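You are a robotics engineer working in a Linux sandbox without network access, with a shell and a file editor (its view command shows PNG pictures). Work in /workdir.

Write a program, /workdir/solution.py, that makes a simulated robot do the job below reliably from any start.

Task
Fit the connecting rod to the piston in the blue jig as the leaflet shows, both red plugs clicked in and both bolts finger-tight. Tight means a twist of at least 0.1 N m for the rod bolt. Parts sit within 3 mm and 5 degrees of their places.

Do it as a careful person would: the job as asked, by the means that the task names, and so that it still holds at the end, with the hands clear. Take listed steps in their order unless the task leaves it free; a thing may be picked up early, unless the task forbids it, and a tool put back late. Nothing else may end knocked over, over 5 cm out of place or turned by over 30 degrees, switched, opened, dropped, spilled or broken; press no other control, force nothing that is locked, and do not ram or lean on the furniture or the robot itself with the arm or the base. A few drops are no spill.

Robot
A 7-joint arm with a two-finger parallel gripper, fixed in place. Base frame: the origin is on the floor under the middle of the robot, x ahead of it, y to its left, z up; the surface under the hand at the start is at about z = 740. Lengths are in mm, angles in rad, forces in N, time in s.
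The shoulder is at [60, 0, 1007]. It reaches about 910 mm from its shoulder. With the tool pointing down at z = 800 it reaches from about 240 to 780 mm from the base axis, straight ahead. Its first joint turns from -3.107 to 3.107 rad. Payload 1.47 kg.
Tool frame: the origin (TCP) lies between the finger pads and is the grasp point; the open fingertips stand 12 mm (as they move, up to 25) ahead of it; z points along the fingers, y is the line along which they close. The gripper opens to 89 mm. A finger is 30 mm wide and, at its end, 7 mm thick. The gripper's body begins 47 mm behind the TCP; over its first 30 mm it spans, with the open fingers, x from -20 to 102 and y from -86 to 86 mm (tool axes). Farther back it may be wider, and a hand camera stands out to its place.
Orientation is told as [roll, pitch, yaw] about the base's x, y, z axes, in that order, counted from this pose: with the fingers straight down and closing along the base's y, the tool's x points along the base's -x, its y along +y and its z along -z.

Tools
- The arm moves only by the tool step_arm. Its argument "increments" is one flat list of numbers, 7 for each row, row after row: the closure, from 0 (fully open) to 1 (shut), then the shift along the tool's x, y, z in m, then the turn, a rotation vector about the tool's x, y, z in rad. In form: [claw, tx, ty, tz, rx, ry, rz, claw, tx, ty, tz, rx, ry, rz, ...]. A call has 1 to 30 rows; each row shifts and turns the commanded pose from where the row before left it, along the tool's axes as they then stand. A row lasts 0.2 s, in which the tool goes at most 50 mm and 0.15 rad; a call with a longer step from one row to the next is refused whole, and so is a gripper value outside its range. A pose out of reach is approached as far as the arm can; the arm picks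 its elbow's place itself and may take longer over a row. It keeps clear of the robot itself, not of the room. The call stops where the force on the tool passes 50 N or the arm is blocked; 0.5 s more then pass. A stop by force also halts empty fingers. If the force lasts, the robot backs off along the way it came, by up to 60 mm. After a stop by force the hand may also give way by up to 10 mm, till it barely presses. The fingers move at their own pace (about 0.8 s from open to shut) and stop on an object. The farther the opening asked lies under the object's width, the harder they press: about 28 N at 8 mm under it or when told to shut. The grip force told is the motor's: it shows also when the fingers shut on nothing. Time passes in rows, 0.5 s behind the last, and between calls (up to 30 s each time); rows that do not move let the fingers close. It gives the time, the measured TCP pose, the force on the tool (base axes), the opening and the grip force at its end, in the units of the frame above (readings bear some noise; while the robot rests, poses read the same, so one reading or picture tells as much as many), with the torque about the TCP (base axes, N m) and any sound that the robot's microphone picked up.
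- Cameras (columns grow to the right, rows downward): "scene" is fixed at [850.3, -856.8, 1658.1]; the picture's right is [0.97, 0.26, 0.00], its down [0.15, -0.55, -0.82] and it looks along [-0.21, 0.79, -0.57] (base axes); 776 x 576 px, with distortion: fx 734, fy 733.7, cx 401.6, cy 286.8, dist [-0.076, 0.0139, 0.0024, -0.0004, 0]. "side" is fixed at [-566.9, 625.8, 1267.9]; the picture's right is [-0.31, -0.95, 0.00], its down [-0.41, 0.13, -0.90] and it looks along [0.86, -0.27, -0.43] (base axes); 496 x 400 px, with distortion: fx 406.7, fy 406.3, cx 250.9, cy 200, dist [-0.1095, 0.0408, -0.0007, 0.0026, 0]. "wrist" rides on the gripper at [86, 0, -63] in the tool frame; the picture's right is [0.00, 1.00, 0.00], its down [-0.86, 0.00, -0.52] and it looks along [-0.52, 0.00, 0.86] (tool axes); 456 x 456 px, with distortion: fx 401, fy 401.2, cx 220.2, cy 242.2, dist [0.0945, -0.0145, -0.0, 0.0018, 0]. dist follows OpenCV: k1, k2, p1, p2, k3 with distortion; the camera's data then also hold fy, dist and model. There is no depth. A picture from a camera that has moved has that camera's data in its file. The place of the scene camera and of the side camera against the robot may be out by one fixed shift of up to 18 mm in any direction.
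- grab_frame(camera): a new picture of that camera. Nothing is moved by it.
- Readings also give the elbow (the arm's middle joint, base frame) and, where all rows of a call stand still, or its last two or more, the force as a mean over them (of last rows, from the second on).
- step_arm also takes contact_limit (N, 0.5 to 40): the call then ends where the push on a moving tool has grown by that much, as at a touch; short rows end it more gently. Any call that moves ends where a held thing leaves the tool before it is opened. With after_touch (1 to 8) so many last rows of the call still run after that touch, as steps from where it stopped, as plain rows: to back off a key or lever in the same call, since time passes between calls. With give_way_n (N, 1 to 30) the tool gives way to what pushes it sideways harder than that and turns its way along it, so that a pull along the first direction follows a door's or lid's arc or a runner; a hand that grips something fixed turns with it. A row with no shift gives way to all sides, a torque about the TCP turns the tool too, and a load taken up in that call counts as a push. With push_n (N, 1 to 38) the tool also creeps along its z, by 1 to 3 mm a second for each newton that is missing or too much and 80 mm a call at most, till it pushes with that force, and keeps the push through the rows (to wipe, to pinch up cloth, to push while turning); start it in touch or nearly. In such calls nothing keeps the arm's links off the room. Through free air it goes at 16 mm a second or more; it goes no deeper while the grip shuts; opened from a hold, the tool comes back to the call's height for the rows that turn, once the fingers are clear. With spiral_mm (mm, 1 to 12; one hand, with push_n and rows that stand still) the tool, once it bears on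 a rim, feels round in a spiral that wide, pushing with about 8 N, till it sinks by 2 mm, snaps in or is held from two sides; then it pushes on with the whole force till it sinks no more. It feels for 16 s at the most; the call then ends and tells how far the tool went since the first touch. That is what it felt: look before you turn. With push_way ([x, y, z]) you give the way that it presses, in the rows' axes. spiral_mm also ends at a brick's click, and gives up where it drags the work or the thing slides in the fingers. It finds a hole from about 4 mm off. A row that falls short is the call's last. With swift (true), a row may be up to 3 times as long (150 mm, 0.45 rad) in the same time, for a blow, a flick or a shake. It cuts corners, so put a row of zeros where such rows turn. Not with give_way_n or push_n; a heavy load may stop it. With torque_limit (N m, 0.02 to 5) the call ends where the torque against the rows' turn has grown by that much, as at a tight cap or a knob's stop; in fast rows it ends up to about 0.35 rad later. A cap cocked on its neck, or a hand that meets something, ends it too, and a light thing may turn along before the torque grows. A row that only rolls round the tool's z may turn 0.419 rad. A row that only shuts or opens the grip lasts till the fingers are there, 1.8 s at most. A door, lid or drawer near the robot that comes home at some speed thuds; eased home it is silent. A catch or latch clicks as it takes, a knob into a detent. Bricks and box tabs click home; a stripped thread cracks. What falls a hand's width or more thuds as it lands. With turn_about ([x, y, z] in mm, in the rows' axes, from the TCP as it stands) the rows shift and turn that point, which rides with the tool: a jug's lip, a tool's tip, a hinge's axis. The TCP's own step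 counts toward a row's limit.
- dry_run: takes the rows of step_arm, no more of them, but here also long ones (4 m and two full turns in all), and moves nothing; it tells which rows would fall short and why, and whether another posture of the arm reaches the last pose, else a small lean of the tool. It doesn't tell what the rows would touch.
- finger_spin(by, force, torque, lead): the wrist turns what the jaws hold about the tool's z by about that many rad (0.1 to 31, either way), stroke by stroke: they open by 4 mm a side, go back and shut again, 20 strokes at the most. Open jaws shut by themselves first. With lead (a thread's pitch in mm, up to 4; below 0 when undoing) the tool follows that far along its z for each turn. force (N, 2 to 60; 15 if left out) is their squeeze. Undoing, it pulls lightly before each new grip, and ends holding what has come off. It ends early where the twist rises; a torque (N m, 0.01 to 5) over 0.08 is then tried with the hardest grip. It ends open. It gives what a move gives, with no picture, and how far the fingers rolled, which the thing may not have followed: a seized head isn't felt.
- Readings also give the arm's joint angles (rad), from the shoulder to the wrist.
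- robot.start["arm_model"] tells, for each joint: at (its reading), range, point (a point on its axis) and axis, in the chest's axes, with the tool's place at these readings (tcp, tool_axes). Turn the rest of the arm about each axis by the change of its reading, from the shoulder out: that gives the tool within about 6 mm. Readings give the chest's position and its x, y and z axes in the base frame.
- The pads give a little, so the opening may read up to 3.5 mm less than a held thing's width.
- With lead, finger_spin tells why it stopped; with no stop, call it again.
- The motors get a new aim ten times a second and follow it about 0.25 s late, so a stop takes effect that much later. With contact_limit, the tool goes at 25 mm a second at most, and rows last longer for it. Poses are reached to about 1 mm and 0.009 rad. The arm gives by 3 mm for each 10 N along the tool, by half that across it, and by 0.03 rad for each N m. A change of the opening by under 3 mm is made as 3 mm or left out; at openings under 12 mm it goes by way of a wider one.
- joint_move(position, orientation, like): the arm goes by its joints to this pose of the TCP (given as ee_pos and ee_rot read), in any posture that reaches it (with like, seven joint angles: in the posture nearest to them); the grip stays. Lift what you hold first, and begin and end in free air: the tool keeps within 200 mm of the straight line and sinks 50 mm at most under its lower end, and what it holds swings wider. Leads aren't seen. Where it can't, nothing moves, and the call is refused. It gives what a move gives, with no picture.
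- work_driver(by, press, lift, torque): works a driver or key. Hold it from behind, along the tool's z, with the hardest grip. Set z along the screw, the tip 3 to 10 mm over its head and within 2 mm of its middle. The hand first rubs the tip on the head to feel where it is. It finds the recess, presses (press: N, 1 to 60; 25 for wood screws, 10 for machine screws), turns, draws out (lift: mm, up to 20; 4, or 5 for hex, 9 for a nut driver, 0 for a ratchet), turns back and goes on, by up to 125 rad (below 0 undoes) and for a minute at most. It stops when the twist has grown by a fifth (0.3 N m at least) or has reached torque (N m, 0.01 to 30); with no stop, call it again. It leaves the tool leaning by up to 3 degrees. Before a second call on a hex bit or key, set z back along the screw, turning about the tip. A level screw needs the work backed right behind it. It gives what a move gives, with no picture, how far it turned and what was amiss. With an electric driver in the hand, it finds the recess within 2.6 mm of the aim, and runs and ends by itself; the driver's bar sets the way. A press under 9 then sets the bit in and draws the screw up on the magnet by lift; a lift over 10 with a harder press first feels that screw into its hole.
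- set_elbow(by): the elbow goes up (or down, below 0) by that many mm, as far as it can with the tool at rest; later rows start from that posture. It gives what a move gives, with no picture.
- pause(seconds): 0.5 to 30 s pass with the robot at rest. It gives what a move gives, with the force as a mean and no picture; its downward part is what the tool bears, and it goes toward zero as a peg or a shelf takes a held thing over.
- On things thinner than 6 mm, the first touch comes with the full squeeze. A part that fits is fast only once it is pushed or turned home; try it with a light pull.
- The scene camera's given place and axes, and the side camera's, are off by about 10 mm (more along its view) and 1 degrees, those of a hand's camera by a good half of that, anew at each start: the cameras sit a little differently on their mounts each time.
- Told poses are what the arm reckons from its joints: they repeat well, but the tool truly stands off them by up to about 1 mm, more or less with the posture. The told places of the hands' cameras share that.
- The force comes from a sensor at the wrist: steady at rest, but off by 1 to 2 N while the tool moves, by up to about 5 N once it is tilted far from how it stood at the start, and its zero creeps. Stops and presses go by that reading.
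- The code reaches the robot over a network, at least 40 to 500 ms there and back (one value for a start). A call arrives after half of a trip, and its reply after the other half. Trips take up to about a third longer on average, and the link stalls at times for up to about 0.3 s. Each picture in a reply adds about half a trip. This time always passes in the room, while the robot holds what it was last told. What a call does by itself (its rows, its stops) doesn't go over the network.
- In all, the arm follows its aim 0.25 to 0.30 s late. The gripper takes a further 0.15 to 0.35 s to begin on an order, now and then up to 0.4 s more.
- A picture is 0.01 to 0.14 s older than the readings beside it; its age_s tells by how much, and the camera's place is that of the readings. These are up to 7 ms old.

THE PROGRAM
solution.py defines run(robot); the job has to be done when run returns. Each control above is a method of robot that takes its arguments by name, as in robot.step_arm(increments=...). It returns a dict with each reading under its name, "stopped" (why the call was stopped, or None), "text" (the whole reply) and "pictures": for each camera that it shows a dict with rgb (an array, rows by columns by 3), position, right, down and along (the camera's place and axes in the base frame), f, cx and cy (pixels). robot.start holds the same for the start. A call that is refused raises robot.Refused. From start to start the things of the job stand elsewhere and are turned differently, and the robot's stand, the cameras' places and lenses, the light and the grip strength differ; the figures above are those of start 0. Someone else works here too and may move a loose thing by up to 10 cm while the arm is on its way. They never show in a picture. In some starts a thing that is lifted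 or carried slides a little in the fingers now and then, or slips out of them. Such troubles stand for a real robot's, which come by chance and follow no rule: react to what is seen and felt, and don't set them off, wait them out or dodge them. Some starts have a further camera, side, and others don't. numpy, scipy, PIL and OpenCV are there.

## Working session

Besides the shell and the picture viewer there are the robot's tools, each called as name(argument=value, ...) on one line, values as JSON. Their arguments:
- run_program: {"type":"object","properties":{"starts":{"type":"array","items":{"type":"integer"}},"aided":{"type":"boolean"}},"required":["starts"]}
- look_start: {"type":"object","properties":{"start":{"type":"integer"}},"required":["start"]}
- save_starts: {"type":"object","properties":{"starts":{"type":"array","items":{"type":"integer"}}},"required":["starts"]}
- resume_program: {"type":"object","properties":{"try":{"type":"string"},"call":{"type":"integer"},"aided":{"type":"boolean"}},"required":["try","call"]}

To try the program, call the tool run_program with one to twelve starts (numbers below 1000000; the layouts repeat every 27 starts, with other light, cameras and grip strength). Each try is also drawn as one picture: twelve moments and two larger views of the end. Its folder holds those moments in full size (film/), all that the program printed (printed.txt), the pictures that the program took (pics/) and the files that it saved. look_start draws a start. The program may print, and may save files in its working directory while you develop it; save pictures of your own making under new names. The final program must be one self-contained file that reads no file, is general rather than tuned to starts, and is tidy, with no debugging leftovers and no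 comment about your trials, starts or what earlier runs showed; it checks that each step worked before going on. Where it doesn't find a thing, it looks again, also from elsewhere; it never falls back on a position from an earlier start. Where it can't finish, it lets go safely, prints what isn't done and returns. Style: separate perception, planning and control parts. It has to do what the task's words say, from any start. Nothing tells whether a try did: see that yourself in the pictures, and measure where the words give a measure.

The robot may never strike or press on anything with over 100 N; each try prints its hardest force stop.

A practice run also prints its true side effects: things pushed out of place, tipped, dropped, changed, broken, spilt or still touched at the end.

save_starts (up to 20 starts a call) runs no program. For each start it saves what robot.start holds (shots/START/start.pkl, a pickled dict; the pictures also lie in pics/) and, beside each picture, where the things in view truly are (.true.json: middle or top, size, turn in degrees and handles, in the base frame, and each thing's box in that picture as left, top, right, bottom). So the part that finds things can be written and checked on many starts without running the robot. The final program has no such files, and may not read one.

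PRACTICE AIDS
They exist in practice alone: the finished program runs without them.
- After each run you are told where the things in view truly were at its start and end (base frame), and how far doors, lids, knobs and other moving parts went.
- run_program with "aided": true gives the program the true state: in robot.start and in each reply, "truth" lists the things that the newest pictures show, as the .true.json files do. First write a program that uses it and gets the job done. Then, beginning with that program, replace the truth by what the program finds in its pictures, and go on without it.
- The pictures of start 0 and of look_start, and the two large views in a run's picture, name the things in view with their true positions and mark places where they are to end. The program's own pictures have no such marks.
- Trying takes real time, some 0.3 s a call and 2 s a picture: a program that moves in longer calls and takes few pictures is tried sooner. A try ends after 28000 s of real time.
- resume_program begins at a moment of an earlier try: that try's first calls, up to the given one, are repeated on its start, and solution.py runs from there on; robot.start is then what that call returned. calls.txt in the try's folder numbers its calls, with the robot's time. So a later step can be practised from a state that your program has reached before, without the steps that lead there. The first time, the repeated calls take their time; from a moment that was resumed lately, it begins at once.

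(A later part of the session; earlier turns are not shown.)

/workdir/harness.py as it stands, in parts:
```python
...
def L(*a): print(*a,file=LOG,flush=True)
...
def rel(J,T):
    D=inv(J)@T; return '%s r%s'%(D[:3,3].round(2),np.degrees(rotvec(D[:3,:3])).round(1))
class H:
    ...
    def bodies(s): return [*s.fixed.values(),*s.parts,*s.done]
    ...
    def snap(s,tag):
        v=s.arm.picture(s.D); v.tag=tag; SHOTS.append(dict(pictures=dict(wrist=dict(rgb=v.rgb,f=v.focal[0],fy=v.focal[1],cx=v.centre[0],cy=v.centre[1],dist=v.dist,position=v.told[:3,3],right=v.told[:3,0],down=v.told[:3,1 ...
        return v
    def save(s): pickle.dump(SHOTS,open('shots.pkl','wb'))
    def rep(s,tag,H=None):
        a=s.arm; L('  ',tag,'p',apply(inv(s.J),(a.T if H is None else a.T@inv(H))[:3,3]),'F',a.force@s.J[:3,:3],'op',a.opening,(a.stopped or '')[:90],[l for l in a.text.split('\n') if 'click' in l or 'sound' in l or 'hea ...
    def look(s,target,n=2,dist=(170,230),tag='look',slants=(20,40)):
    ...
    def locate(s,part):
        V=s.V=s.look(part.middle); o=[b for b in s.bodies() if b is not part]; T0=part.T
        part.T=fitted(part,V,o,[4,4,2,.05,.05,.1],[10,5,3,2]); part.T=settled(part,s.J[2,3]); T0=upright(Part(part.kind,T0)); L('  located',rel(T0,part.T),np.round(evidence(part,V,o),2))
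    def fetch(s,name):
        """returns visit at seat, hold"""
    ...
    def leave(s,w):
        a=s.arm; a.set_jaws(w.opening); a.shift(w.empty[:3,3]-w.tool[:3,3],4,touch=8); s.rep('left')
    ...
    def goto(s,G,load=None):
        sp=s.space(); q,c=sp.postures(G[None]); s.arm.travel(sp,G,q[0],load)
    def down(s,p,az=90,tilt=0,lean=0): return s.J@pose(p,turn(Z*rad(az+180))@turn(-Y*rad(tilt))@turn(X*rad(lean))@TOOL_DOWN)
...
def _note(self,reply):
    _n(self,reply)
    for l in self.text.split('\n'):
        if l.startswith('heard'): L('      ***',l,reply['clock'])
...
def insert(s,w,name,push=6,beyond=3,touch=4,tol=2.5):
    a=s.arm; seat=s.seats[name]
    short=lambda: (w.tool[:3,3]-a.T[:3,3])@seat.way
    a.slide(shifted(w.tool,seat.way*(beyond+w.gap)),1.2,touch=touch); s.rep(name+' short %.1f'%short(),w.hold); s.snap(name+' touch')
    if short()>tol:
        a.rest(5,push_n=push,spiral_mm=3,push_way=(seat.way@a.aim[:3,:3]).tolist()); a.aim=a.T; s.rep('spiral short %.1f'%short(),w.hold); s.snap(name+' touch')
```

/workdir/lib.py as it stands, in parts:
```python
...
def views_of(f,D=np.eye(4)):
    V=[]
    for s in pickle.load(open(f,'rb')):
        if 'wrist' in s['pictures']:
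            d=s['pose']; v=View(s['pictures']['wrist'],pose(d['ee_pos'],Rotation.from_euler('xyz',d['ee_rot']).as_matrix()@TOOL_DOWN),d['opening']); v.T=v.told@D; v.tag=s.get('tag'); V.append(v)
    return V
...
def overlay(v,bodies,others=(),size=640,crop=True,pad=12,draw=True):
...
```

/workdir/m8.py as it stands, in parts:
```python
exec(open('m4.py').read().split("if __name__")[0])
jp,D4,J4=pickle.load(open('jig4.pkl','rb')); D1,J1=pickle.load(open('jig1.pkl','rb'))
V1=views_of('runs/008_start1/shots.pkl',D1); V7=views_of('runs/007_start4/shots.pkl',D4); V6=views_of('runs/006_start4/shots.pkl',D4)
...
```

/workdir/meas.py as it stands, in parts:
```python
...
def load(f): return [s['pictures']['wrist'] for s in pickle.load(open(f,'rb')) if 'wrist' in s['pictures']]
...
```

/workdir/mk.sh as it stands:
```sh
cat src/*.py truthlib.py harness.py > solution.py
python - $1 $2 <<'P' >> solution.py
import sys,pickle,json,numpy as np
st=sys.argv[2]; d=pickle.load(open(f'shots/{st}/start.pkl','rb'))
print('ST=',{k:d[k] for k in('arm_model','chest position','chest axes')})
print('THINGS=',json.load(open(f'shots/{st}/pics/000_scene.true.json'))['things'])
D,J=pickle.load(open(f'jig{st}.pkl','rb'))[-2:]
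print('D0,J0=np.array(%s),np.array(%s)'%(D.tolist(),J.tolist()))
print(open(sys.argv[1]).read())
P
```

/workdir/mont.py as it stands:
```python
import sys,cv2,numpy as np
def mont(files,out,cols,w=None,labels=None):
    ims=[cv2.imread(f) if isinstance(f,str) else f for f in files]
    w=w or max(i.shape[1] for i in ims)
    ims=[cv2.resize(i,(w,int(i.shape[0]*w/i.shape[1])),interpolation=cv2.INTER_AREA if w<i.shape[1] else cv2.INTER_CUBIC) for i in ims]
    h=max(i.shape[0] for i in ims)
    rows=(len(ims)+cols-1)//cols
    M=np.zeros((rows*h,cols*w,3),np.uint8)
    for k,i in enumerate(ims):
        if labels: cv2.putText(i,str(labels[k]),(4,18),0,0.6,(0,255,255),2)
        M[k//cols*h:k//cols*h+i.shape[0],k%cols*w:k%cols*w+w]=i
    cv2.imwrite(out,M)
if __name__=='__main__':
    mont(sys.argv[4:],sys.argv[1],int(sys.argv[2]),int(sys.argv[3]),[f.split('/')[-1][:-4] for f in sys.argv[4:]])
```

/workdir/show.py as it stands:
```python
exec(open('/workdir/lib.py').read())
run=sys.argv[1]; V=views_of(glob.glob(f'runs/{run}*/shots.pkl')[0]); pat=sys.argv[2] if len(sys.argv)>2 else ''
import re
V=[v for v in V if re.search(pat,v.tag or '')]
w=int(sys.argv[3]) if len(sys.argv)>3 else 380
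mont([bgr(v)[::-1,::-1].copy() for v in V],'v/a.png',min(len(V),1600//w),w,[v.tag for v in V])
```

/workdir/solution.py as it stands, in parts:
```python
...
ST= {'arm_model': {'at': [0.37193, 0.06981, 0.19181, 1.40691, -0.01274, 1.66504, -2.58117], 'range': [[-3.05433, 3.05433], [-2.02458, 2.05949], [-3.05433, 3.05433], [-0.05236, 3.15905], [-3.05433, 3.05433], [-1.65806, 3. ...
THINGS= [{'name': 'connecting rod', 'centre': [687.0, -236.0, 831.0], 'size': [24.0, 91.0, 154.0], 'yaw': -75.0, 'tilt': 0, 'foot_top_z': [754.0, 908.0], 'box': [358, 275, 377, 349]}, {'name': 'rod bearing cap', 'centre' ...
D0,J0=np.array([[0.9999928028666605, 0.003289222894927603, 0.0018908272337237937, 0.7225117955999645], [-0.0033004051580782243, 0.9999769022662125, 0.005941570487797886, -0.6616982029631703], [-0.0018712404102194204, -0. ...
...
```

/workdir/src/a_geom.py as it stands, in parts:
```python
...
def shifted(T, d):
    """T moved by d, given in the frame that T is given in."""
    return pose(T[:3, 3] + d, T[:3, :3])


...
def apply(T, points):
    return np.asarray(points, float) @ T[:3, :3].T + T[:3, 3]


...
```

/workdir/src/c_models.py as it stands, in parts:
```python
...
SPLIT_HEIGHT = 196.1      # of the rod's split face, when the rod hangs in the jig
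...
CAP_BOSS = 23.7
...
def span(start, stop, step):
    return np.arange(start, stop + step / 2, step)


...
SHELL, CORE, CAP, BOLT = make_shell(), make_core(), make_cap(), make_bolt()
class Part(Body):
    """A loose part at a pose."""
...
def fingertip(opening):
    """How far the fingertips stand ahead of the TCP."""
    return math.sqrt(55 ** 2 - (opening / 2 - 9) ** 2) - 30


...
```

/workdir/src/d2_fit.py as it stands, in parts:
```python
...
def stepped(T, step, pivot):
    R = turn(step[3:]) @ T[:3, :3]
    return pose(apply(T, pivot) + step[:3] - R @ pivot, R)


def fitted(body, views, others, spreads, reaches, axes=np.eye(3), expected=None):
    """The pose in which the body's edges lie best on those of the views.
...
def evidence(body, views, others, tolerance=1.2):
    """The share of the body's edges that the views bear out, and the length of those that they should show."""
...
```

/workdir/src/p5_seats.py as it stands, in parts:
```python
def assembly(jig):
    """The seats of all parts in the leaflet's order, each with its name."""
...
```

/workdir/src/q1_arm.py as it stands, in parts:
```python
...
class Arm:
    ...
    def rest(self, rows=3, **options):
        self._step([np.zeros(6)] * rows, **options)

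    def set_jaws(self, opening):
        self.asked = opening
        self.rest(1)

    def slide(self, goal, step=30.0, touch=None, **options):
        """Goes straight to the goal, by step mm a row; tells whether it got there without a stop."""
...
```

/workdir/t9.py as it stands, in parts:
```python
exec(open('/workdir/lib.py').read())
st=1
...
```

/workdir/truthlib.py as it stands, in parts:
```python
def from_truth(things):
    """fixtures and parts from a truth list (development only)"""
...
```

```bash
cd /workdir; cat runs/024_start1/log.txt | cut -c1-110 | grep -v "at p\|lift p\|left p\|off centre"; rm -f v/a.png; python show.py 024 '(shell|core|cap) (touch|check)' 320
```

```text
  located [ 0.35 -2.97  0.02] r[ 0.  -0.  -0.5] [  0.32 298.89]
lower shell pick [ 102.55 -131.52   25.91] r[ -71.2 -165.2    0.2] open 36.7 
  at fit [ 0.04 -0.34  1.37] r[-1.5 -0.5  0.4]
   grip p [ 102.38 -131.     24.9 ] F [-0.36 -0.49  0.  ] op 23.5  []
  in hand [ 1.24 -0.25 -0.99 -0.07  4.68 -0.43] [  0.13 104.34]
  put [  0.16   0.84 202.07] r[126.7 127.1  -2.2] gap 6 open 31.7
  jig seen [-0.03 -0.26 -0.78] servo [-0.13  0.36 -0.15]
   lower shell short -4.1 p [ -0.13  -0.63 197.25] F [-0.3 -0.2  0.5] op 0.0 stopped in row 8: the force on th
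  ends at [-0.23  0.11  1.52] r[-6.1  0.4  0.3] [  0.29 301.51]
  located [ 0.    0.43 -0.39] r[-0.3 -0.   0. ] [  0.41 508.21]
core pick [387.45 -36.33  51.05] r[-165.8  -53.3  -21.6] open 44.6 
  at fit [-0.01 -0.07 -0.24] r[ 0.3 -0.1 -1.5]
   grip p [387.39 -35.62  51.43] F [-0.03 -0.89  0.52] op 32.0  []
  in hand [ 2.65 -0.    3.33  0.37 -0.96 -0.06] [  0.06 267.35]
  put [  0.05   1.03 220.85] r[127.  126.2  -1.7] gap 0 open 39.6
  jig seen [-0.25  0.35  0.29] servo [ 0.01 -0.11 -0.53]
   core short -4.3 p [  0.35  -1.06 192.07] F [-0.3 -0.4  0. ] op 0.0  []
  ends at [-0.5  -1.36  0.35] r[-1.4  0.5 -7.3] [  0.08 643.7 ]
  located [-0.5   0.42  0.2 ] r[-0.  -0.   0.6] [  0.42 228.32]
upper shell pick [361.22  30.6   44.3 ] r[-127.3 -111.6  -16.6] open 36.7 
  at fit [ 0.21 -0.67 -0.84] r[-1.3 -0.1 -0.3]
   grip p [361.18  30.71  44.49] F [-0.13 -1.09  0.77] op 23.5  []
  in hand [-0.42 -0.14  0.   -0.05  1.65  0.08] [ 0.71 93.55]
  put [  0.1  -11.72 249.41] r[-118.1 -118.9  -16.9] gap 7.5 open 31.7
  jig seen [0.09 0.12 0.53] servo [-0.1  -0.01  0.03]
   upper shell short -8.5 p [  0.09   1.09 195.63] F [-0.2 -0.9  0.6] op 23.5  []
  ends at [-1.44  0.7  -0.19] r[ 0.7 -3.9  1. ] [  0.09 167.45]
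  located [-0.43 -0.23 -0.15] r[0.  0.  0.3] [  0.54 543.74]
cap pick [  52.43 -128.85   52.  ] r[167.3  66.3  -0.2] open 37.0 
  at fit [-0.22 -0.34 -0.27] r[-0.   0.2  0.1]
   grip p [  52.34 -128.89   52.1 ] F [-0.4  -0.2   0.36] op 24.1  []
  in hand [-0.15  0.24  0.35 -0.21 -0.27 -0.1 ] [  0.56 252.23]
  put [ -0.22   0.23 249.89] r[127.  127.3   0.6] gap 1.5 open 32.0
  jig seen [-0.12  0.49  0.4 ] servo [-0.06 -0.26  0.33]
   cap short 5.9 p [  0.29   0.71 203.93] F [-0.2  0.1  0. ] op 24.1 stopped in row 30: the force on the tool 
   spiral short -1.5 p [ -1.02   0.88 196.53] F [ 1.   -0.09  3.92] op 24.1 stopped in row 5: it sank and bear
  ends at [-0.65  1.35  0.64] r[ 1.  -0.   0.8] [  0.57 522.02]
```

```bash
cd /workdir; grep -A5 "lower shell pick\|core pick" runs/024_start1/log.txt | cut -c1-190 | grep "lift p\|at p"; rm -f v/a.png; python show.py 024 '(lower shell|core) (at|grip|lift|before)' 400
```

```text
   at p [ 102.28 -131.1    24.8 ] F [-0.5 -0.5  0.1] op 36.7  []
   lift p [ 102.36 -130.85   65.4 ] F [-0.2 -0.5 -0.3] op 0.0 stopped in row 10: the held thing left the tool; the commanded pose is now the measured on []
   at p [387.49 -35.52  51.33] F [-0.1 -0.9  0.5] op 44.9  []
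   lift p [387.06 -36.27  90.83] F [-0.1 -0.8  0.4] op 0.0 stopped in row 10: the held thing left the tool; the commanded pose is now the measured on []
```

View /workdir/v/a.png

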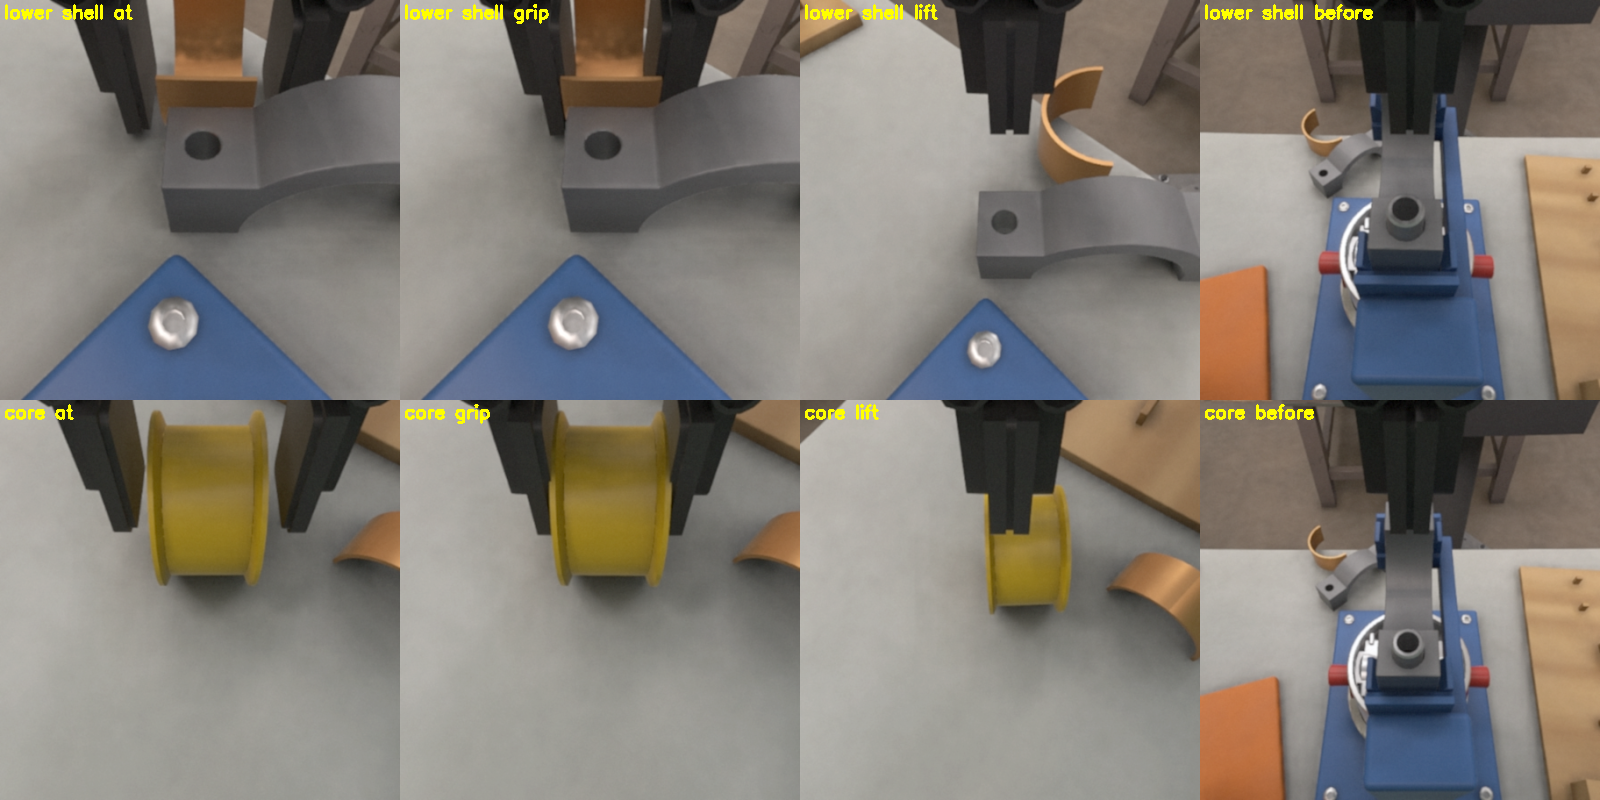

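```bash
cd /workdir
cat > e15.py <<'E'
def run(robot):
    s=H(robot,ST,D0,J0,THINGS,list(assembly(J0))[:10]); a=s.arm; R=J0[:3,0]
    try:
        for n in ('rear bolt','front bolt'):
            w=s.fetch(n); insert(s,w,n,push=4,beyond=0); s.leave(w); s.snap(n+' left')
            p=s.done[-1]; V=s.look(apply(p.T,[0,0,10]),2,(140,170),n+' check',(40,60))
            best=max(span(0,30,1),key=lambda z:evidence(Part(p.kind,shifted(p.T,Z*z)),V,s.bodies()[:-1])[0]); T0=p.T; p.T=shifted(p.T,Z*best)
            p.T=fitted(p,V,s.bodies()[:-1],[3,3,3,.1,.1,.1],[4,2]); L('  ends at',rel(T0,p.T),np.round(evidence(p,V,s.bodies()[:-1]),2))
    finally: s.save()
E
sh mk.sh e15.py 1; tail -1 runs/023_start1/calls.txt
```

```text
451 808.7 s grab_frame
```

resume_program(try="023_start1", call=451)

```text
start 1: the program ran to its end; ended at 994 s after 95 calls; force stops 0; side effects: none; picture: runs/025_start1/film.png
truly, at the start (base frame, mm): connecting rod middle [687.0, -236.0, 831.0], turned -75.0 degrees; rod bearing cap middle [507.0, -143.0, 757.0], turned -137.0 degrees; bare piston middle [636.0, -90.0, 790.0], turned -90.0 degrees; gudgeon pin middle [584.0, 182.0, 761.0], turned -88.0 degrees; bearing shell middle [753.0, -464.0, 753.0], turned 173.0 degrees; bearing shell middle [678.0, -453.0, 753.0], turned -98.0 degrees; yellow transit core middle [604.0, -482.0, 768.0], turned 36.0 degrees; dowel sleeve middle [515.0, -11.0, 748.0], turned -128.0 degrees; dowel sleeve middle [516.0, 146.0, 756.0], turned -11.0 degrees; red pin plug middle [600.0, 108.0, 767.0], turned 79.0 degrees; red pin plug middle [520.0, -362.0, 767.0], turned 84.0 degrees; rod bolt middle [700.0, 167.0, 755.0], turned 76.0 degrees; rod bolt middle [671.0, 121.0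, 755.0], turned 138.0 degrees; rod leaflet middle [623.0, 454.0, 873.0], turned -95.0 degrees
truly, at the end (base frame, mm): connecting rod middle [636.0, -89.0, 859.0], turned 90.0 degrees; rod bearing cap middle [635.0, -89.0, 953.0], turned -90.0 degrees; bare piston middle [636.0, -89.0, 790.0], turned -91.0 degrees; bearing shell middle [507.0, -191.0, 753.0], turned 133.0 degrees; bearing shell middle [637.0, -87.0, 946.0], turned -90.0 degrees; yellow transit core middle [635.0, -88.0, 933.0], turned 90.0 degrees; dowel sleeve middle [672.0, -89.0, 937.0], turned 127.0 degrees; red pin plug middle [636.0, -126.0, 801.0], turned -1.0 degrees; rod bolt middle [698.0, 167.0, 755.0], turned 132.0 degrees; rod bolt middle [671.0, 121.0, 755.0], turned 149.0 degrees; orange rod stand middle [696.0, -233.0, 816.0], turned -75.0 degrees; wide parts board middle [619.0, 109.0, 759.0], turned -94.0 degrees; narrow parts board middle [610.0, -363.0, 753.0], turned -89.0 degrees
```

```bash
cd /workdir; cat runs/025_start1/log.txt | cut -c1-130 | grep -v "at p\|left p\|off centre"; rm -f v/a.png; python show.py 025 'bolt (grip|before|touch|check)' 320
```

```text
  located [-1.08 -1.12 -0.28] r[ 3.8 -4.3  0.3] [  0.12 216.58]
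rear bolt pick [-276.18   67.71   37.75] r[-179.1   16.1    4.4] open 26.6 
  at fit [0.53 0.34 0.08] r[-1.3  0.4 -0. ]
   grip p [-274.83   67.05   62.95] F [-0.12 -0.14  0.07] op 0.0  []
   lift p [-276.2    67.57   76.95] F [-0.3 -0.3  0. ] op 0.0  []
  in hand [ 0.59  0.31  0.63 -0.01  2.03 -0.58] [  0.08 130.27]
  put [ 32.46   3.45 250.39] r[-101.3   40.9   99.7] gap 23 open 21.6
  jig seen [0. 0. 0.] servo [ 1.26 -1.03 -1.03]
   rear bolt short -19.0 p [  2.17  37.05 223.69] F [4.41 0.4  3.59] op 0.0 stopped in row 10: the force on the tool changed by as
  ends at [0.12 0.26 0.65] r[-3.3  1.4  0.7] [  0.11 167.96]
  located [-0.36 -0.76 -0.24] r[-4.3 -0.  -0.5] [  0.16 208.16]
front bolt pick [-231.19   13.65   40.33] r[164.4  65.7 -10.3] open 26.6 
  at fit [-0.44 -0.34 -0.33] r[ 0.7 -1.4 -0.2]
   grip p [-231.36   13.25   41.34] F [ 0.14 -0.02  0.24] op 0.0  []
   lift p [-231.44   13.87   51.64] F [ 0.1 -0.2  0. ] op 0.0 stopped in row 3: the held thing left the tool; the commanded pose i
  in hand [ 0.89 -1.14  1.02 -0.29  6.34 -1.76] [  0.19 157.16]
  put [ 23.14 -35.94 247.7 ] r[ 125.    -0.2 -128.4] gap 8 open 21.6
  jig seen [0. 0. 0.] servo [-0.19 -0.43  0.53]
   front bolt short -7.5 p [ -1.18 -37.55 220.32] F [4.2  2.29 0.69] op 0.0  []
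  ends at [-0.43 -0.58  2.48] r[-0.8  0.4  1.1] [  0.07 167.83]
```

```bash
cd /workdir; rm -f v/a.png; python - <<'E'
exec(open('/workdir/lib.py').read())
D,J=pickle.load(open('jig1.pkl','rb'))
V=views_of('runs/025_start1/shots.pkl',D); print([v.tag for v in V])
i=[v.tag for v in V].index('front bolt at')
j,fixed,parts=from_truth(json.load(open('shots/1/pics/000_scene.true.json'))['things'])
B=[p for p in parts if p.kind is BOLT]
mont([overlay(v,B,size=400,crop=False) for v in V[:4]+V[i-2:i+2]],'v/a.png',4,400)
E
grep -n "at p" runs/025_start1/log.txt | cut -c1-150
```

```text
['look', 'look', 'rear bolt at', 'rear bolt grip', 'rear bolt lift', 'rear bolt before', 'rear bolt touch', 'rear bolt left', 'rear bolt check', 'rear bolt check', 'look', 'look', 'front bolt at', 'front bolt grip', 'front bolt lift', 'front bolt before', 'front bolt touch', 'front bolt left', 'front bolt check', 'front bolt check']
3:   at p [-275.33   68.25   62.95] F [ 0.5 -0.8  1.5] op 26.9 stopped in row 10: the force on the tool changed by as much as was asked; the commanded
16:   at p [-231.56   13.05   40.94] F [ 0.2 -0.  -0.2] op 26.9  []
```

View /workdir/v/a.png

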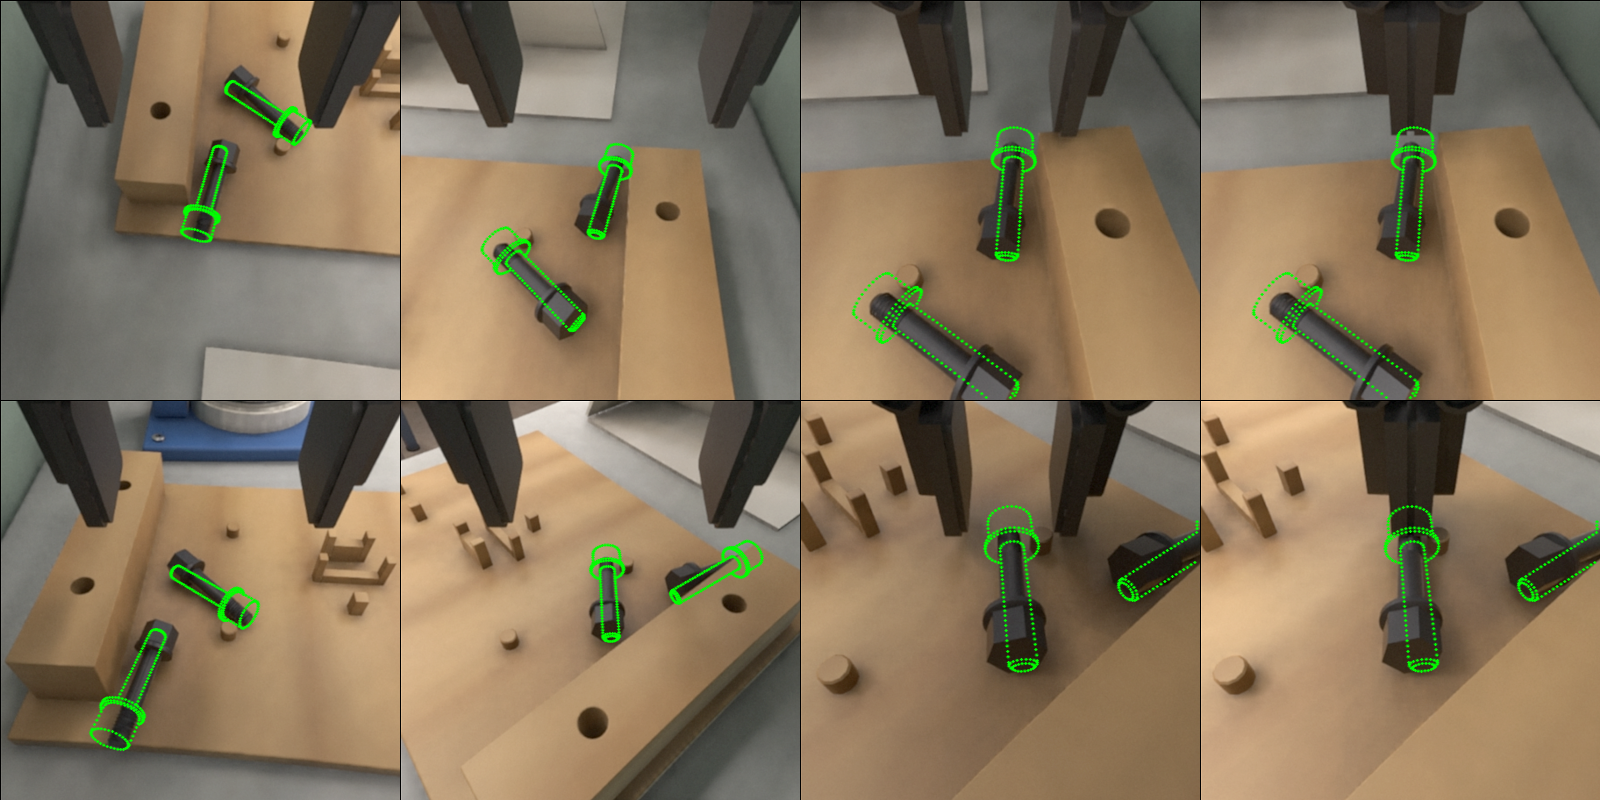

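```bash
cd /workdir; python - <<'E'
s=open('harness.py').read()
s=s.replace("""        part.T=fitted(part,V,o,[4,4,2,.05,.05,.1],[10,5,3,2]);""","""        if part.kind is BOLT:
            c=[Part(BOLT,stepped(part.T,np.array([0,0,0,0,0,y]),BOLT.mesh.middle)) for y in(0,np.pi)]
            for p in c: p.T=fitted(p,V,o,[4,4,2,.05,.05,.1],[10,5,3,2])
            part.T=max(c,key=lambda p:evidence(p,V,o)[0]).T
        part.T=fitted(part,V,o,[4,4,2,.05,.05,.1],[10,5,3,2]);""")
open('harness.py','w').write(s)
E
sh mk.sh e15.py 1
```

```text
(no output)
```

resume_program(try="023_start1", call=451)

```text
start 1: the program ran to its end; ended at 992 s after 100 calls; force stops 0; side effects: none; picture: runs/026_start1/film.png
truly, at the start (base frame, mm): connecting rod middle [687.0, -236.0, 831.0], turned -75.0 degrees; rod bearing cap middle [507.0, -143.0, 757.0], turned -137.0 degrees; bare piston middle [636.0, -90.0, 790.0], turned -90.0 degrees; gudgeon pin middle [584.0, 182.0, 761.0], turned -88.0 degrees; bearing shell middle [753.0, -464.0, 753.0], turned 173.0 degrees; bearing shell middle [678.0, -453.0, 753.0], turned -98.0 degrees; yellow transit core middle [604.0, -482.0, 768.0], turned 36.0 degrees; dowel sleeve middle [515.0, -11.0, 748.0], turned -128.0 degrees; dowel sleeve middle [516.0, 146.0, 756.0], turned -11.0 degrees; red pin plug middle [600.0, 108.0, 767.0], turned 79.0 degrees; red pin plug middle [520.0, -362.0, 767.0], turned 84.0 degrees; rod bolt middle [700.0, 167.0, 755.0], turned 76.0 degrees; rod bolt middle [671.0, 121.0, 755.0], turned 138.0 degrees; rod leaflet middle [623.0, 454.0, 873.0], turned -95.0 degrees
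truly, at the end (base frame, mm): connecting rod middle [636.0, -90.0, 859.0], turned 89.0 degrees; rod bearing cap middle [636.0, -90.0, 953.0], turned -90.0 degrees; bare piston middle [636.0, -89.0, 790.0], turned -91.0 degrees; gudgeon pin middle [636.0, -89.0, 801.0], turned 89.0 degrees; bearing shell middle [507.0, -191.0, 753.0], turned 133.0 degrees; bearing shell middle [638.0, -91.0, 945.0], turned -91.0 degrees; yellow transit core middle [636.0, -90.0, 933.0], turned 89.0 degrees; red pin plug middle [637.0, -52.0, 801.0], turned 179.0 degrees; red pin plug middle [636.0, -126.0, 801.0], turned -1.0 degrees; rod bolt middle [701.0, 168.0, 755.0], turned 137.0 degrees; rod bolt middle [600.0, -89.0, 952.0], turned -155.0 degrees; orange rod stand middle [696.0, -233.0, 816.0], turned -75.0 degrees; wide parts board middle [622.0, 111.0, 759.0], turned -94.0 degrees; narrow parts board middle [610.0, -363.0, 753.0], turned -89.0 degrees
```

```bash
cd /workdir; cat runs/026_start1/log.txt | cut -c1-130 | grep -v "at p\|left p\|off centre"; rm -f v/a.png; python show.py 026 'bolt (grip|before|touch|check)' 320
```

```text
  located [  2.88  -2.55 -26.68] r[176.9   0.   21.7] [  0.37 211.36]
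rear bolt pick [-242.73   51.73   40.6 ] r[ -19.5 -171.4  -23.6] open 26.6 
  at fit [-0.28  0.07 -0.24] r[-0.1  0.5 -0.3]
   grip p [-241.48   47.39   55.11] F [ 0.06 -0.77  0.58] op 0.0  []
   lift p [-242.02   52.52   80.61] F [ 0.1 -0.7  0.5] op 0.0  []
  in hand [-1.39 -0.62 -1.94  0.03  0.92 -0.06] [ 0.24 68.23]
  put [-39.93  36.24 238.94] r[ -0.1 105.4   0.4] gap 8 open 21.6
  jig seen [-0.15 -0.36 -0.84] servo [ 0.48  0.08 -0.2 ]
   rear bolt short -9.9 p [ -0.45  36.99 216.99] F [4.4  0.5  1.79] op 0.0  []
  ends at [ 0.37  0.15 28.98] r[-1.6  4.5 -4.6] [  0.16 240.72]
  located [  3.    -0.26 -27.65] r[176.8   0.   21.7] [  0.48 202.54]
front bolt pick [-201.92   44.97   40.  ] r[162.4  69.  -11.6] open 26.6 
  at fit [ 0.15 -0.15  0.04] r[0.2 0.8 1.6]
   grip p [-202.01   45.1    40.54] F [ 0.01  0.1  -0.06] op 16.3  []
   lift p [-202.03   45.16   81.04] F [ 0.4 -0.  -0.6] op 16.3  []
  in hand [-0.76  0.43  0.47  0.2   0.14  0.25] [  0.43 132.08]
  put [  5.6  -59.61 244.68] r[-69.2 -87.6 -52.4] gap 23 open 21.6
  jig seen [-0.26 -1.06  0.17] servo [ 0.52 -0.14  0.31]
   front bolt short -4.5 p [  0.51 -37.32 238.61] F [ 3.91 -0.7   3.89] op 16.0 stopped in row 28: the force on the tool changed b
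  ends at [-0.15  0.29  5.83] r[-0.5 -1.2 -2.3] [  0.39 172.46]
```

```bash
cd /workdir; grep "at p" runs/026_start1/log.txt | cut -c1-150; rm -f v/a.png; python show.py 026 'rear bolt at|front bolt (at|grip|before|touch|left|check)' 400
```

```text
   at p [-241.77   48.19   56.11] F [-0.1 -0.7  0.9] op 26.9 stopped in row 13: the force on the tool changed by as much as was asked; the commanded p
   at p [-202.11   45.1    40.44] F [0. 0. 0.] op 26.9  []
```

View /workdir/v/a.png

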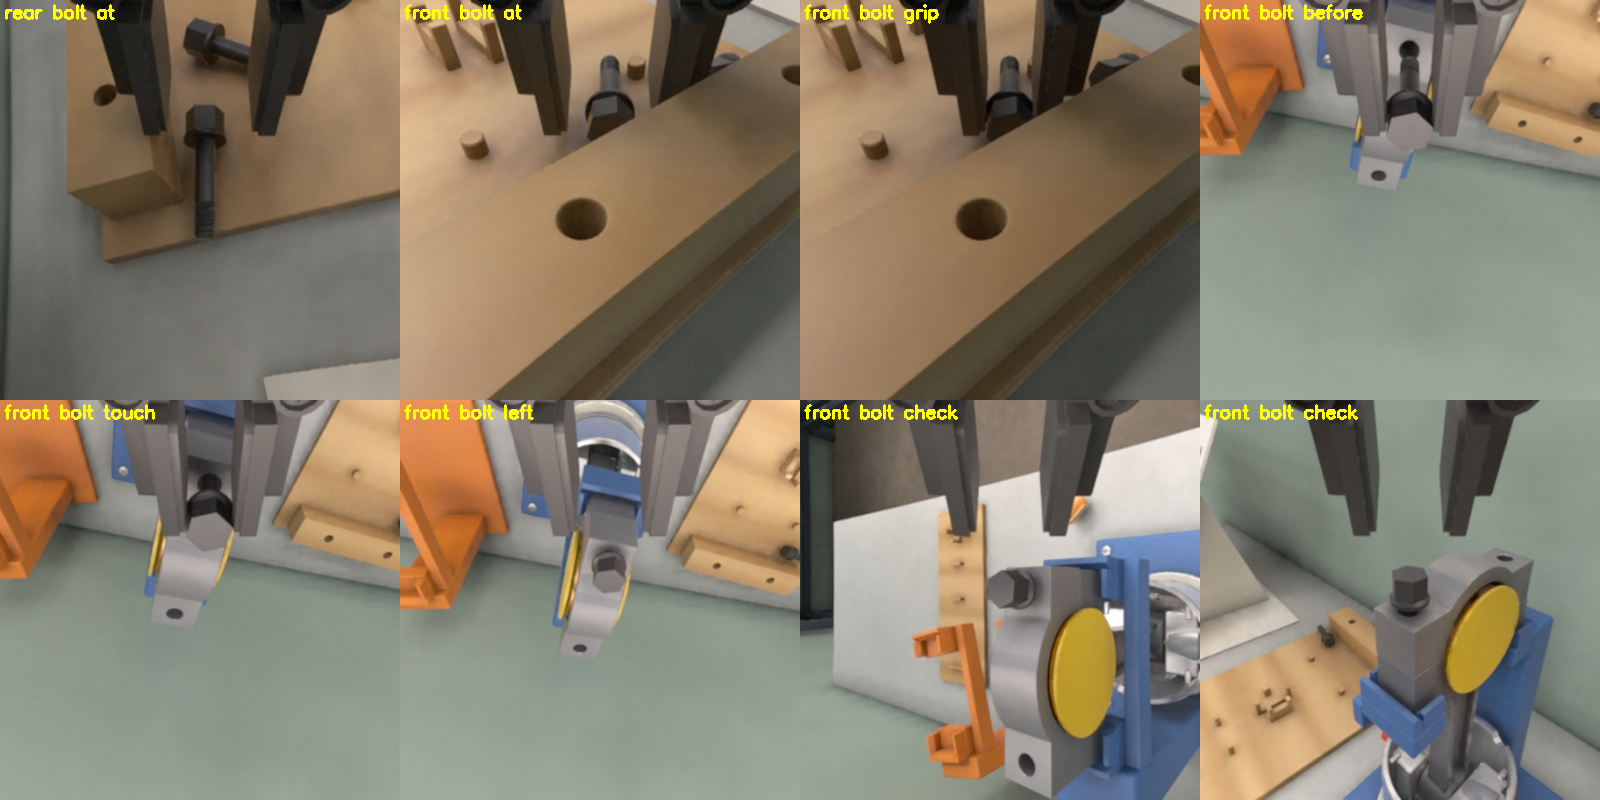

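```bash
cd /workdir; cat > e16.py <<'E'
def run(robot):
    s=H(robot,ST,D0,J0,THINGS,list(assembly(J0))[:10]); a=s.arm; R=J0[:3,0]
    try:
        top=SPLIT_HEIGHT+CAP_BOSS
        G=s.down([0,-36.5,top+5.8+2.5+fingertip(13)],az=-90); a.set_jaws(26); s.goto(shifted(G,Z*50)); a.slide(G,2,touch=5); s.rep('over'); s.snap('over')
        for i in range(3):
            d=robot.finger_spin(by=12,force=15,lead=1.25,torque=.15); a._note(d); a.aim=a.T; a.asked=a.opening; L(d['text']); L({k:v for k,v in d.items() if k not in('text',)}.keys()); s.rep('spun'); s.snap('spun')
    finally: s.save()
E
sh mk.sh e16.py 1; tail -1 runs/026_start1/calls.txt
```

```text
550 992.4 s grab_frame
```

resume_program(try="026_start1", call=550)

```text
start 1: the program crashed; ended at 993 s after 1 calls; force stops 0; side effects: none; picture: runs/027_start1/film.png
truly, at the start (base frame, mm): connecting rod middle [687.0, -236.0, 831.0], turned -75.0 degrees; rod bearing cap middle [507.0, -143.0, 757.0], turned -137.0 degrees; bare piston middle [636.0, -90.0, 790.0], turned -90.0 degrees; gudgeon pin middle [584.0, 182.0, 761.0], turned -88.0 degrees; bearing shell middle [753.0, -464.0, 753.0], turned 173.0 degrees; bearing shell middle [678.0, -453.0, 753.0], turned -98.0 degrees; yellow transit core middle [604.0, -482.0, 768.0], turned 36.0 degrees; dowel sleeve middle [515.0, -11.0, 748.0], turned -128.0 degrees; dowel sleeve middle [516.0, 146.0, 756.0], turned -11.0 degrees; red pin plug middle [600.0, 108.0, 767.0], turned 79.0 degrees; red pin plug middle [520.0, -362.0, 767.0], turned 84.0 degrees; rod bolt middle [700.0, 167.0, 755.0], turned 76.0 degrees; rod bolt middle [671.0, 121.0, 755.0], turned 138.0 degrees; rod leaflet middle [623.0, 454.0, 873.0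], turned -95.0 degrees
truly, at the end (base frame, mm): connecting rod middle [636.0, -90.0, 859.0], turned 89.0 degrees; rod bearing cap middle [636.0, -90.0, 953.0], turned -90.0 degrees; bare piston middle [636.0, -89.0, 790.0], turned -91.0 degrees; bearing shell middle [507.0, -191.0, 753.0], turned 133.0 degrees; bearing shell middle [638.0, -91.0, 945.0], turned -91.0 degrees; yellow transit core middle [636.0, -90.0, 933.0], turned 89.0 degrees; red pin plug middle [637.0, -52.0, 801.0], turned 179.0 degrees; red pin plug middle [636.0, -126.0, 801.0], turned -1.0 degrees; rod bolt middle [701.0, 168.0, 755.0], turned 137.0 degrees; rod bolt middle [600.0, -89.0, 952.0], turned -152.0 degrees; orange rod stand middle [696.0, -233.0, 816.0], turned -75.0 degrees; wide parts board middle [622.0, 111.0, 759.0], turned -94.0 degrees; narrow parts board middle [610.0, -363.0, 753.0], turned -89.0 degrees
Traceback (most recent call last):
  File "solution.py", line 1465, in run
    G=s.down([0,-36.5,top+5.8+2.5+fingertip(13)],az=-90); a.set_jaws(26); s.goto(shifted(G,Z*50)); a.slide(G,2,touch=5); s.rep('over'); s.snap('over')
                                                                          ~~~~~~^^^^^^^^^^^^^^^^^
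  File "solution.py", line 1444, in goto
    sp=s.space(); q,c=sp.postures(G[None]); s.arm.travel(sp,G,q[0],load)
                                            ~~~~~~~~~~~~^^^^^^^^^^^^^^^^
  File "solution.py", line 1326, in travel
    raise Setback("there is no free way for the arm")
<run_path>.Setback: there is no free way for the arm
```

```bash
cd /workdir; cat runs/027_start1/log.txt | grep -v "^chest\|^elbow" | cut -c1-420; rm -f v/a.png; python show.py 027 '' 400
```

```text
Traceback (most recent call last):
  File "/workdir/show.py", line 6, in <module>
    mont([bgr(v)[::-1,::-1].copy() for v in V],'v/a.png',min(len(V),1600//w),w,[v.tag for v in V])
    ~~~~^^^^^^^^^^^^^^^^^^^^^^^^^^^^^^^^^^^^^^^^^^^^^^^^^^^^^^^^^^^^^^^^^^^^^^^^^^^^^^^^^^^^^^^^^^
  File "/workdir/mont.py", line 6, in mont
    h=max(i.shape[0] for i in ims)
ValueError: max() iterable argument is empty
```

```bash
cd /workdir; cat > e16.py <<'E'
def run(robot):
    s=H(robot,ST,D0,J0,THINGS,list(assembly(J0))[:10]); a=s.arm; R=J0[:3,0]
    try:
        G=s.down([0,-36.5,SPLIT_HEIGHT+31.5+fingertip(13)],az=0); a.set_jaws(26); s.goto(shifted(G,Z*50)); a.slide(G,2,touch=5); s.rep('over'); s.snap('over'); L(a.q)
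        for i in range(4):
            d=robot.finger_spin(by=12,force=15,lead=.05,torque=.15); a._note(d); a.aim=a.T; a.asked=a.opening; L(d['text']); s.rep('spun'); s.snap('spun')
        L(list(d))
    finally: s.save()
E
sh mk.sh e16.py 1
```

```text
(no output)
```

resume_program(try="026_start1", call=550)

```text
start 1: the program ran to its end; ended at 1134 s after 17 calls; force stops 0; side effects: none; picture: runs/028_start1/film.png
truly, at the start (base frame, mm): connecting rod middle [687.0, -236.0, 831.0], turned -75.0 degrees; rod bearing cap middle [507.0, -143.0, 757.0], turned -137.0 degrees; bare piston middle [636.0, -90.0, 790.0], turned -90.0 degrees; gudgeon pin middle [584.0, 182.0, 761.0], turned -88.0 degrees; bearing shell middle [753.0, -464.0, 753.0], turned 173.0 degrees; bearing shell middle [678.0, -453.0, 753.0], turned -98.0 degrees; yellow transit core middle [604.0, -482.0, 768.0], turned 36.0 degrees; dowel sleeve middle [515.0, -11.0, 748.0], turned -128.0 degrees; dowel sleeve middle [516.0, 146.0, 756.0], turned -11.0 degrees; red pin plug middle [600.0, 108.0, 767.0], turned 79.0 degrees; red pin plug middle [520.0, -362.0, 767.0], turned 84.0 degrees; rod bolt middle [700.0, 167.0, 755.0], turned 76.0 degrees; rod bolt middle [671.0, 121.0, 755.0], turned 138.0 degrees; rod leaflet middle [623.0, 454.0, 873.0], turned -95.0 degrees
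truly, at the end (base frame, mm): connecting rod middle [636.0, -90.0, 859.0], turned 89.0 degrees; rod bearing cap middle [637.0, -89.0, 953.0], turned -91.0 degrees; bare piston middle [636.0, -89.0, 790.0], turned -91.0 degrees; bearing shell middle [507.0, -191.0, 753.0], turned 133.0 degrees; bearing shell middle [638.0, -90.0, 945.0], turned -91.0 degrees; yellow transit core middle [636.0, -90.0, 933.0], turned 89.0 degrees; red pin plug middle [636.0, -126.0, 801.0], turned -1.0 degrees; rod bolt middle [701.0, 168.0, 755.0], turned 137.0 degrees; rod bolt middle [600.0, -89.0, 947.0], turned -162.0 degrees; orange rod stand middle [696.0, -233.0, 816.0], turned -75.0 degrees; wide parts board middle [622.0, 111.0, 759.0], turned -94.0 degrees; narrow parts board middle [610.0, -363.0, 753.0], turned -89.0 degrees
```

```bash
cd /workdir; cat runs/028_start1/log.txt | grep -v "^chest\|^elbow\|^joints\|^contact\|^ee_pos" | cut -c1-420; rm -f v/a.png; python show.py 028 '' 320
```

```text
   over p [ -0.13 -36.23 252.77] F [ 0.2 -0.4  0. ] op 25.8  []
[-0.1   0.24 -0.07  1.66  0.02  1.24  1.39]
clock: 1051.1
ee_rot: [0.007, 0.005, 2.131]
mean force: [-0.16, -0.01, 0.0]
moment: [0.05, -0.02, -0.01]
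opening: 22.8
grip_force: 0.1
joint angles: [-0.065, 0.25, -0.112, 1.658, 0.019, 1.239, 0.833]
fingers rolled: 12.008
strokes: 5
   spun p [  0.46 -36.53 251.07] F [ 0.01 -0.16  0.  ] op 22.8  []
clock: 1102.4
ee_rot: [0.012, 0.005, 2.691]
mean force: [-1.18, -0.77, 1.11]
moment: [0.02, -0.07, -0.02]
opening: 22.4
grip_force: 0.1
joint angles: [-0.079, 0.248, -0.093, 1.663, 0.01, 1.229, 0.279]
fingers rolled: 12.008
strokes: 6
   spun p [  0.56 -35.73 249.87] F [ 0.77 -1.18  1.11] op 22.4  []
clock: 1119.7
ee_rot: [0.009, 0.014, 1.843]
mean force: [-0.27, -0.3, 0.12]
moment: [0.05, -0.06, -0.01]
opening: 23.1
grip_force: 0.1
joint angles: [-0.003, 0.251, -0.175, 1.658, 0.028, 1.236, 1.117]
fingers rolled: 1.728
strokes: 3
stopped: the twist at the wrist rose to the torque asked for
   spun p [ -0.54 -36.13 250.57] F [ 0.3  -0.27  0.12] op 23.1 the twist at the wrist rose to the torque asked for []
clock: 1132.5
ee_rot: [0.007, 0.014, 1.838]
mean force: [-0.29, 0.03, 0.1]
moment: [0.01, -0.05, 0.0]
opening: 20.1
grip_force: 0.1
joint angles: [-0.003, 0.251, -0.175, 1.66, 0.028, 1.236, 1.122]
fingers rolled: 0.017
strokes: 2
stopped: the twist at the wrist rose to the torque asked for
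   spun p [ -0.54 -36.13 250.47] F [-0.03 -0.29  0.1 ] op 20.1 the twist at the wrist rose to the torque asked for []
['stopped', 'text', 'clock', 'ee_pos', 'ee_rot', 'contact_force', 'mean force', 'moment', 'opening', 'grip_force', 'joint angles', 'elbow', 'chest position', 'chest axes', 'fingers rolled', 'strokes', 'pictures']
```

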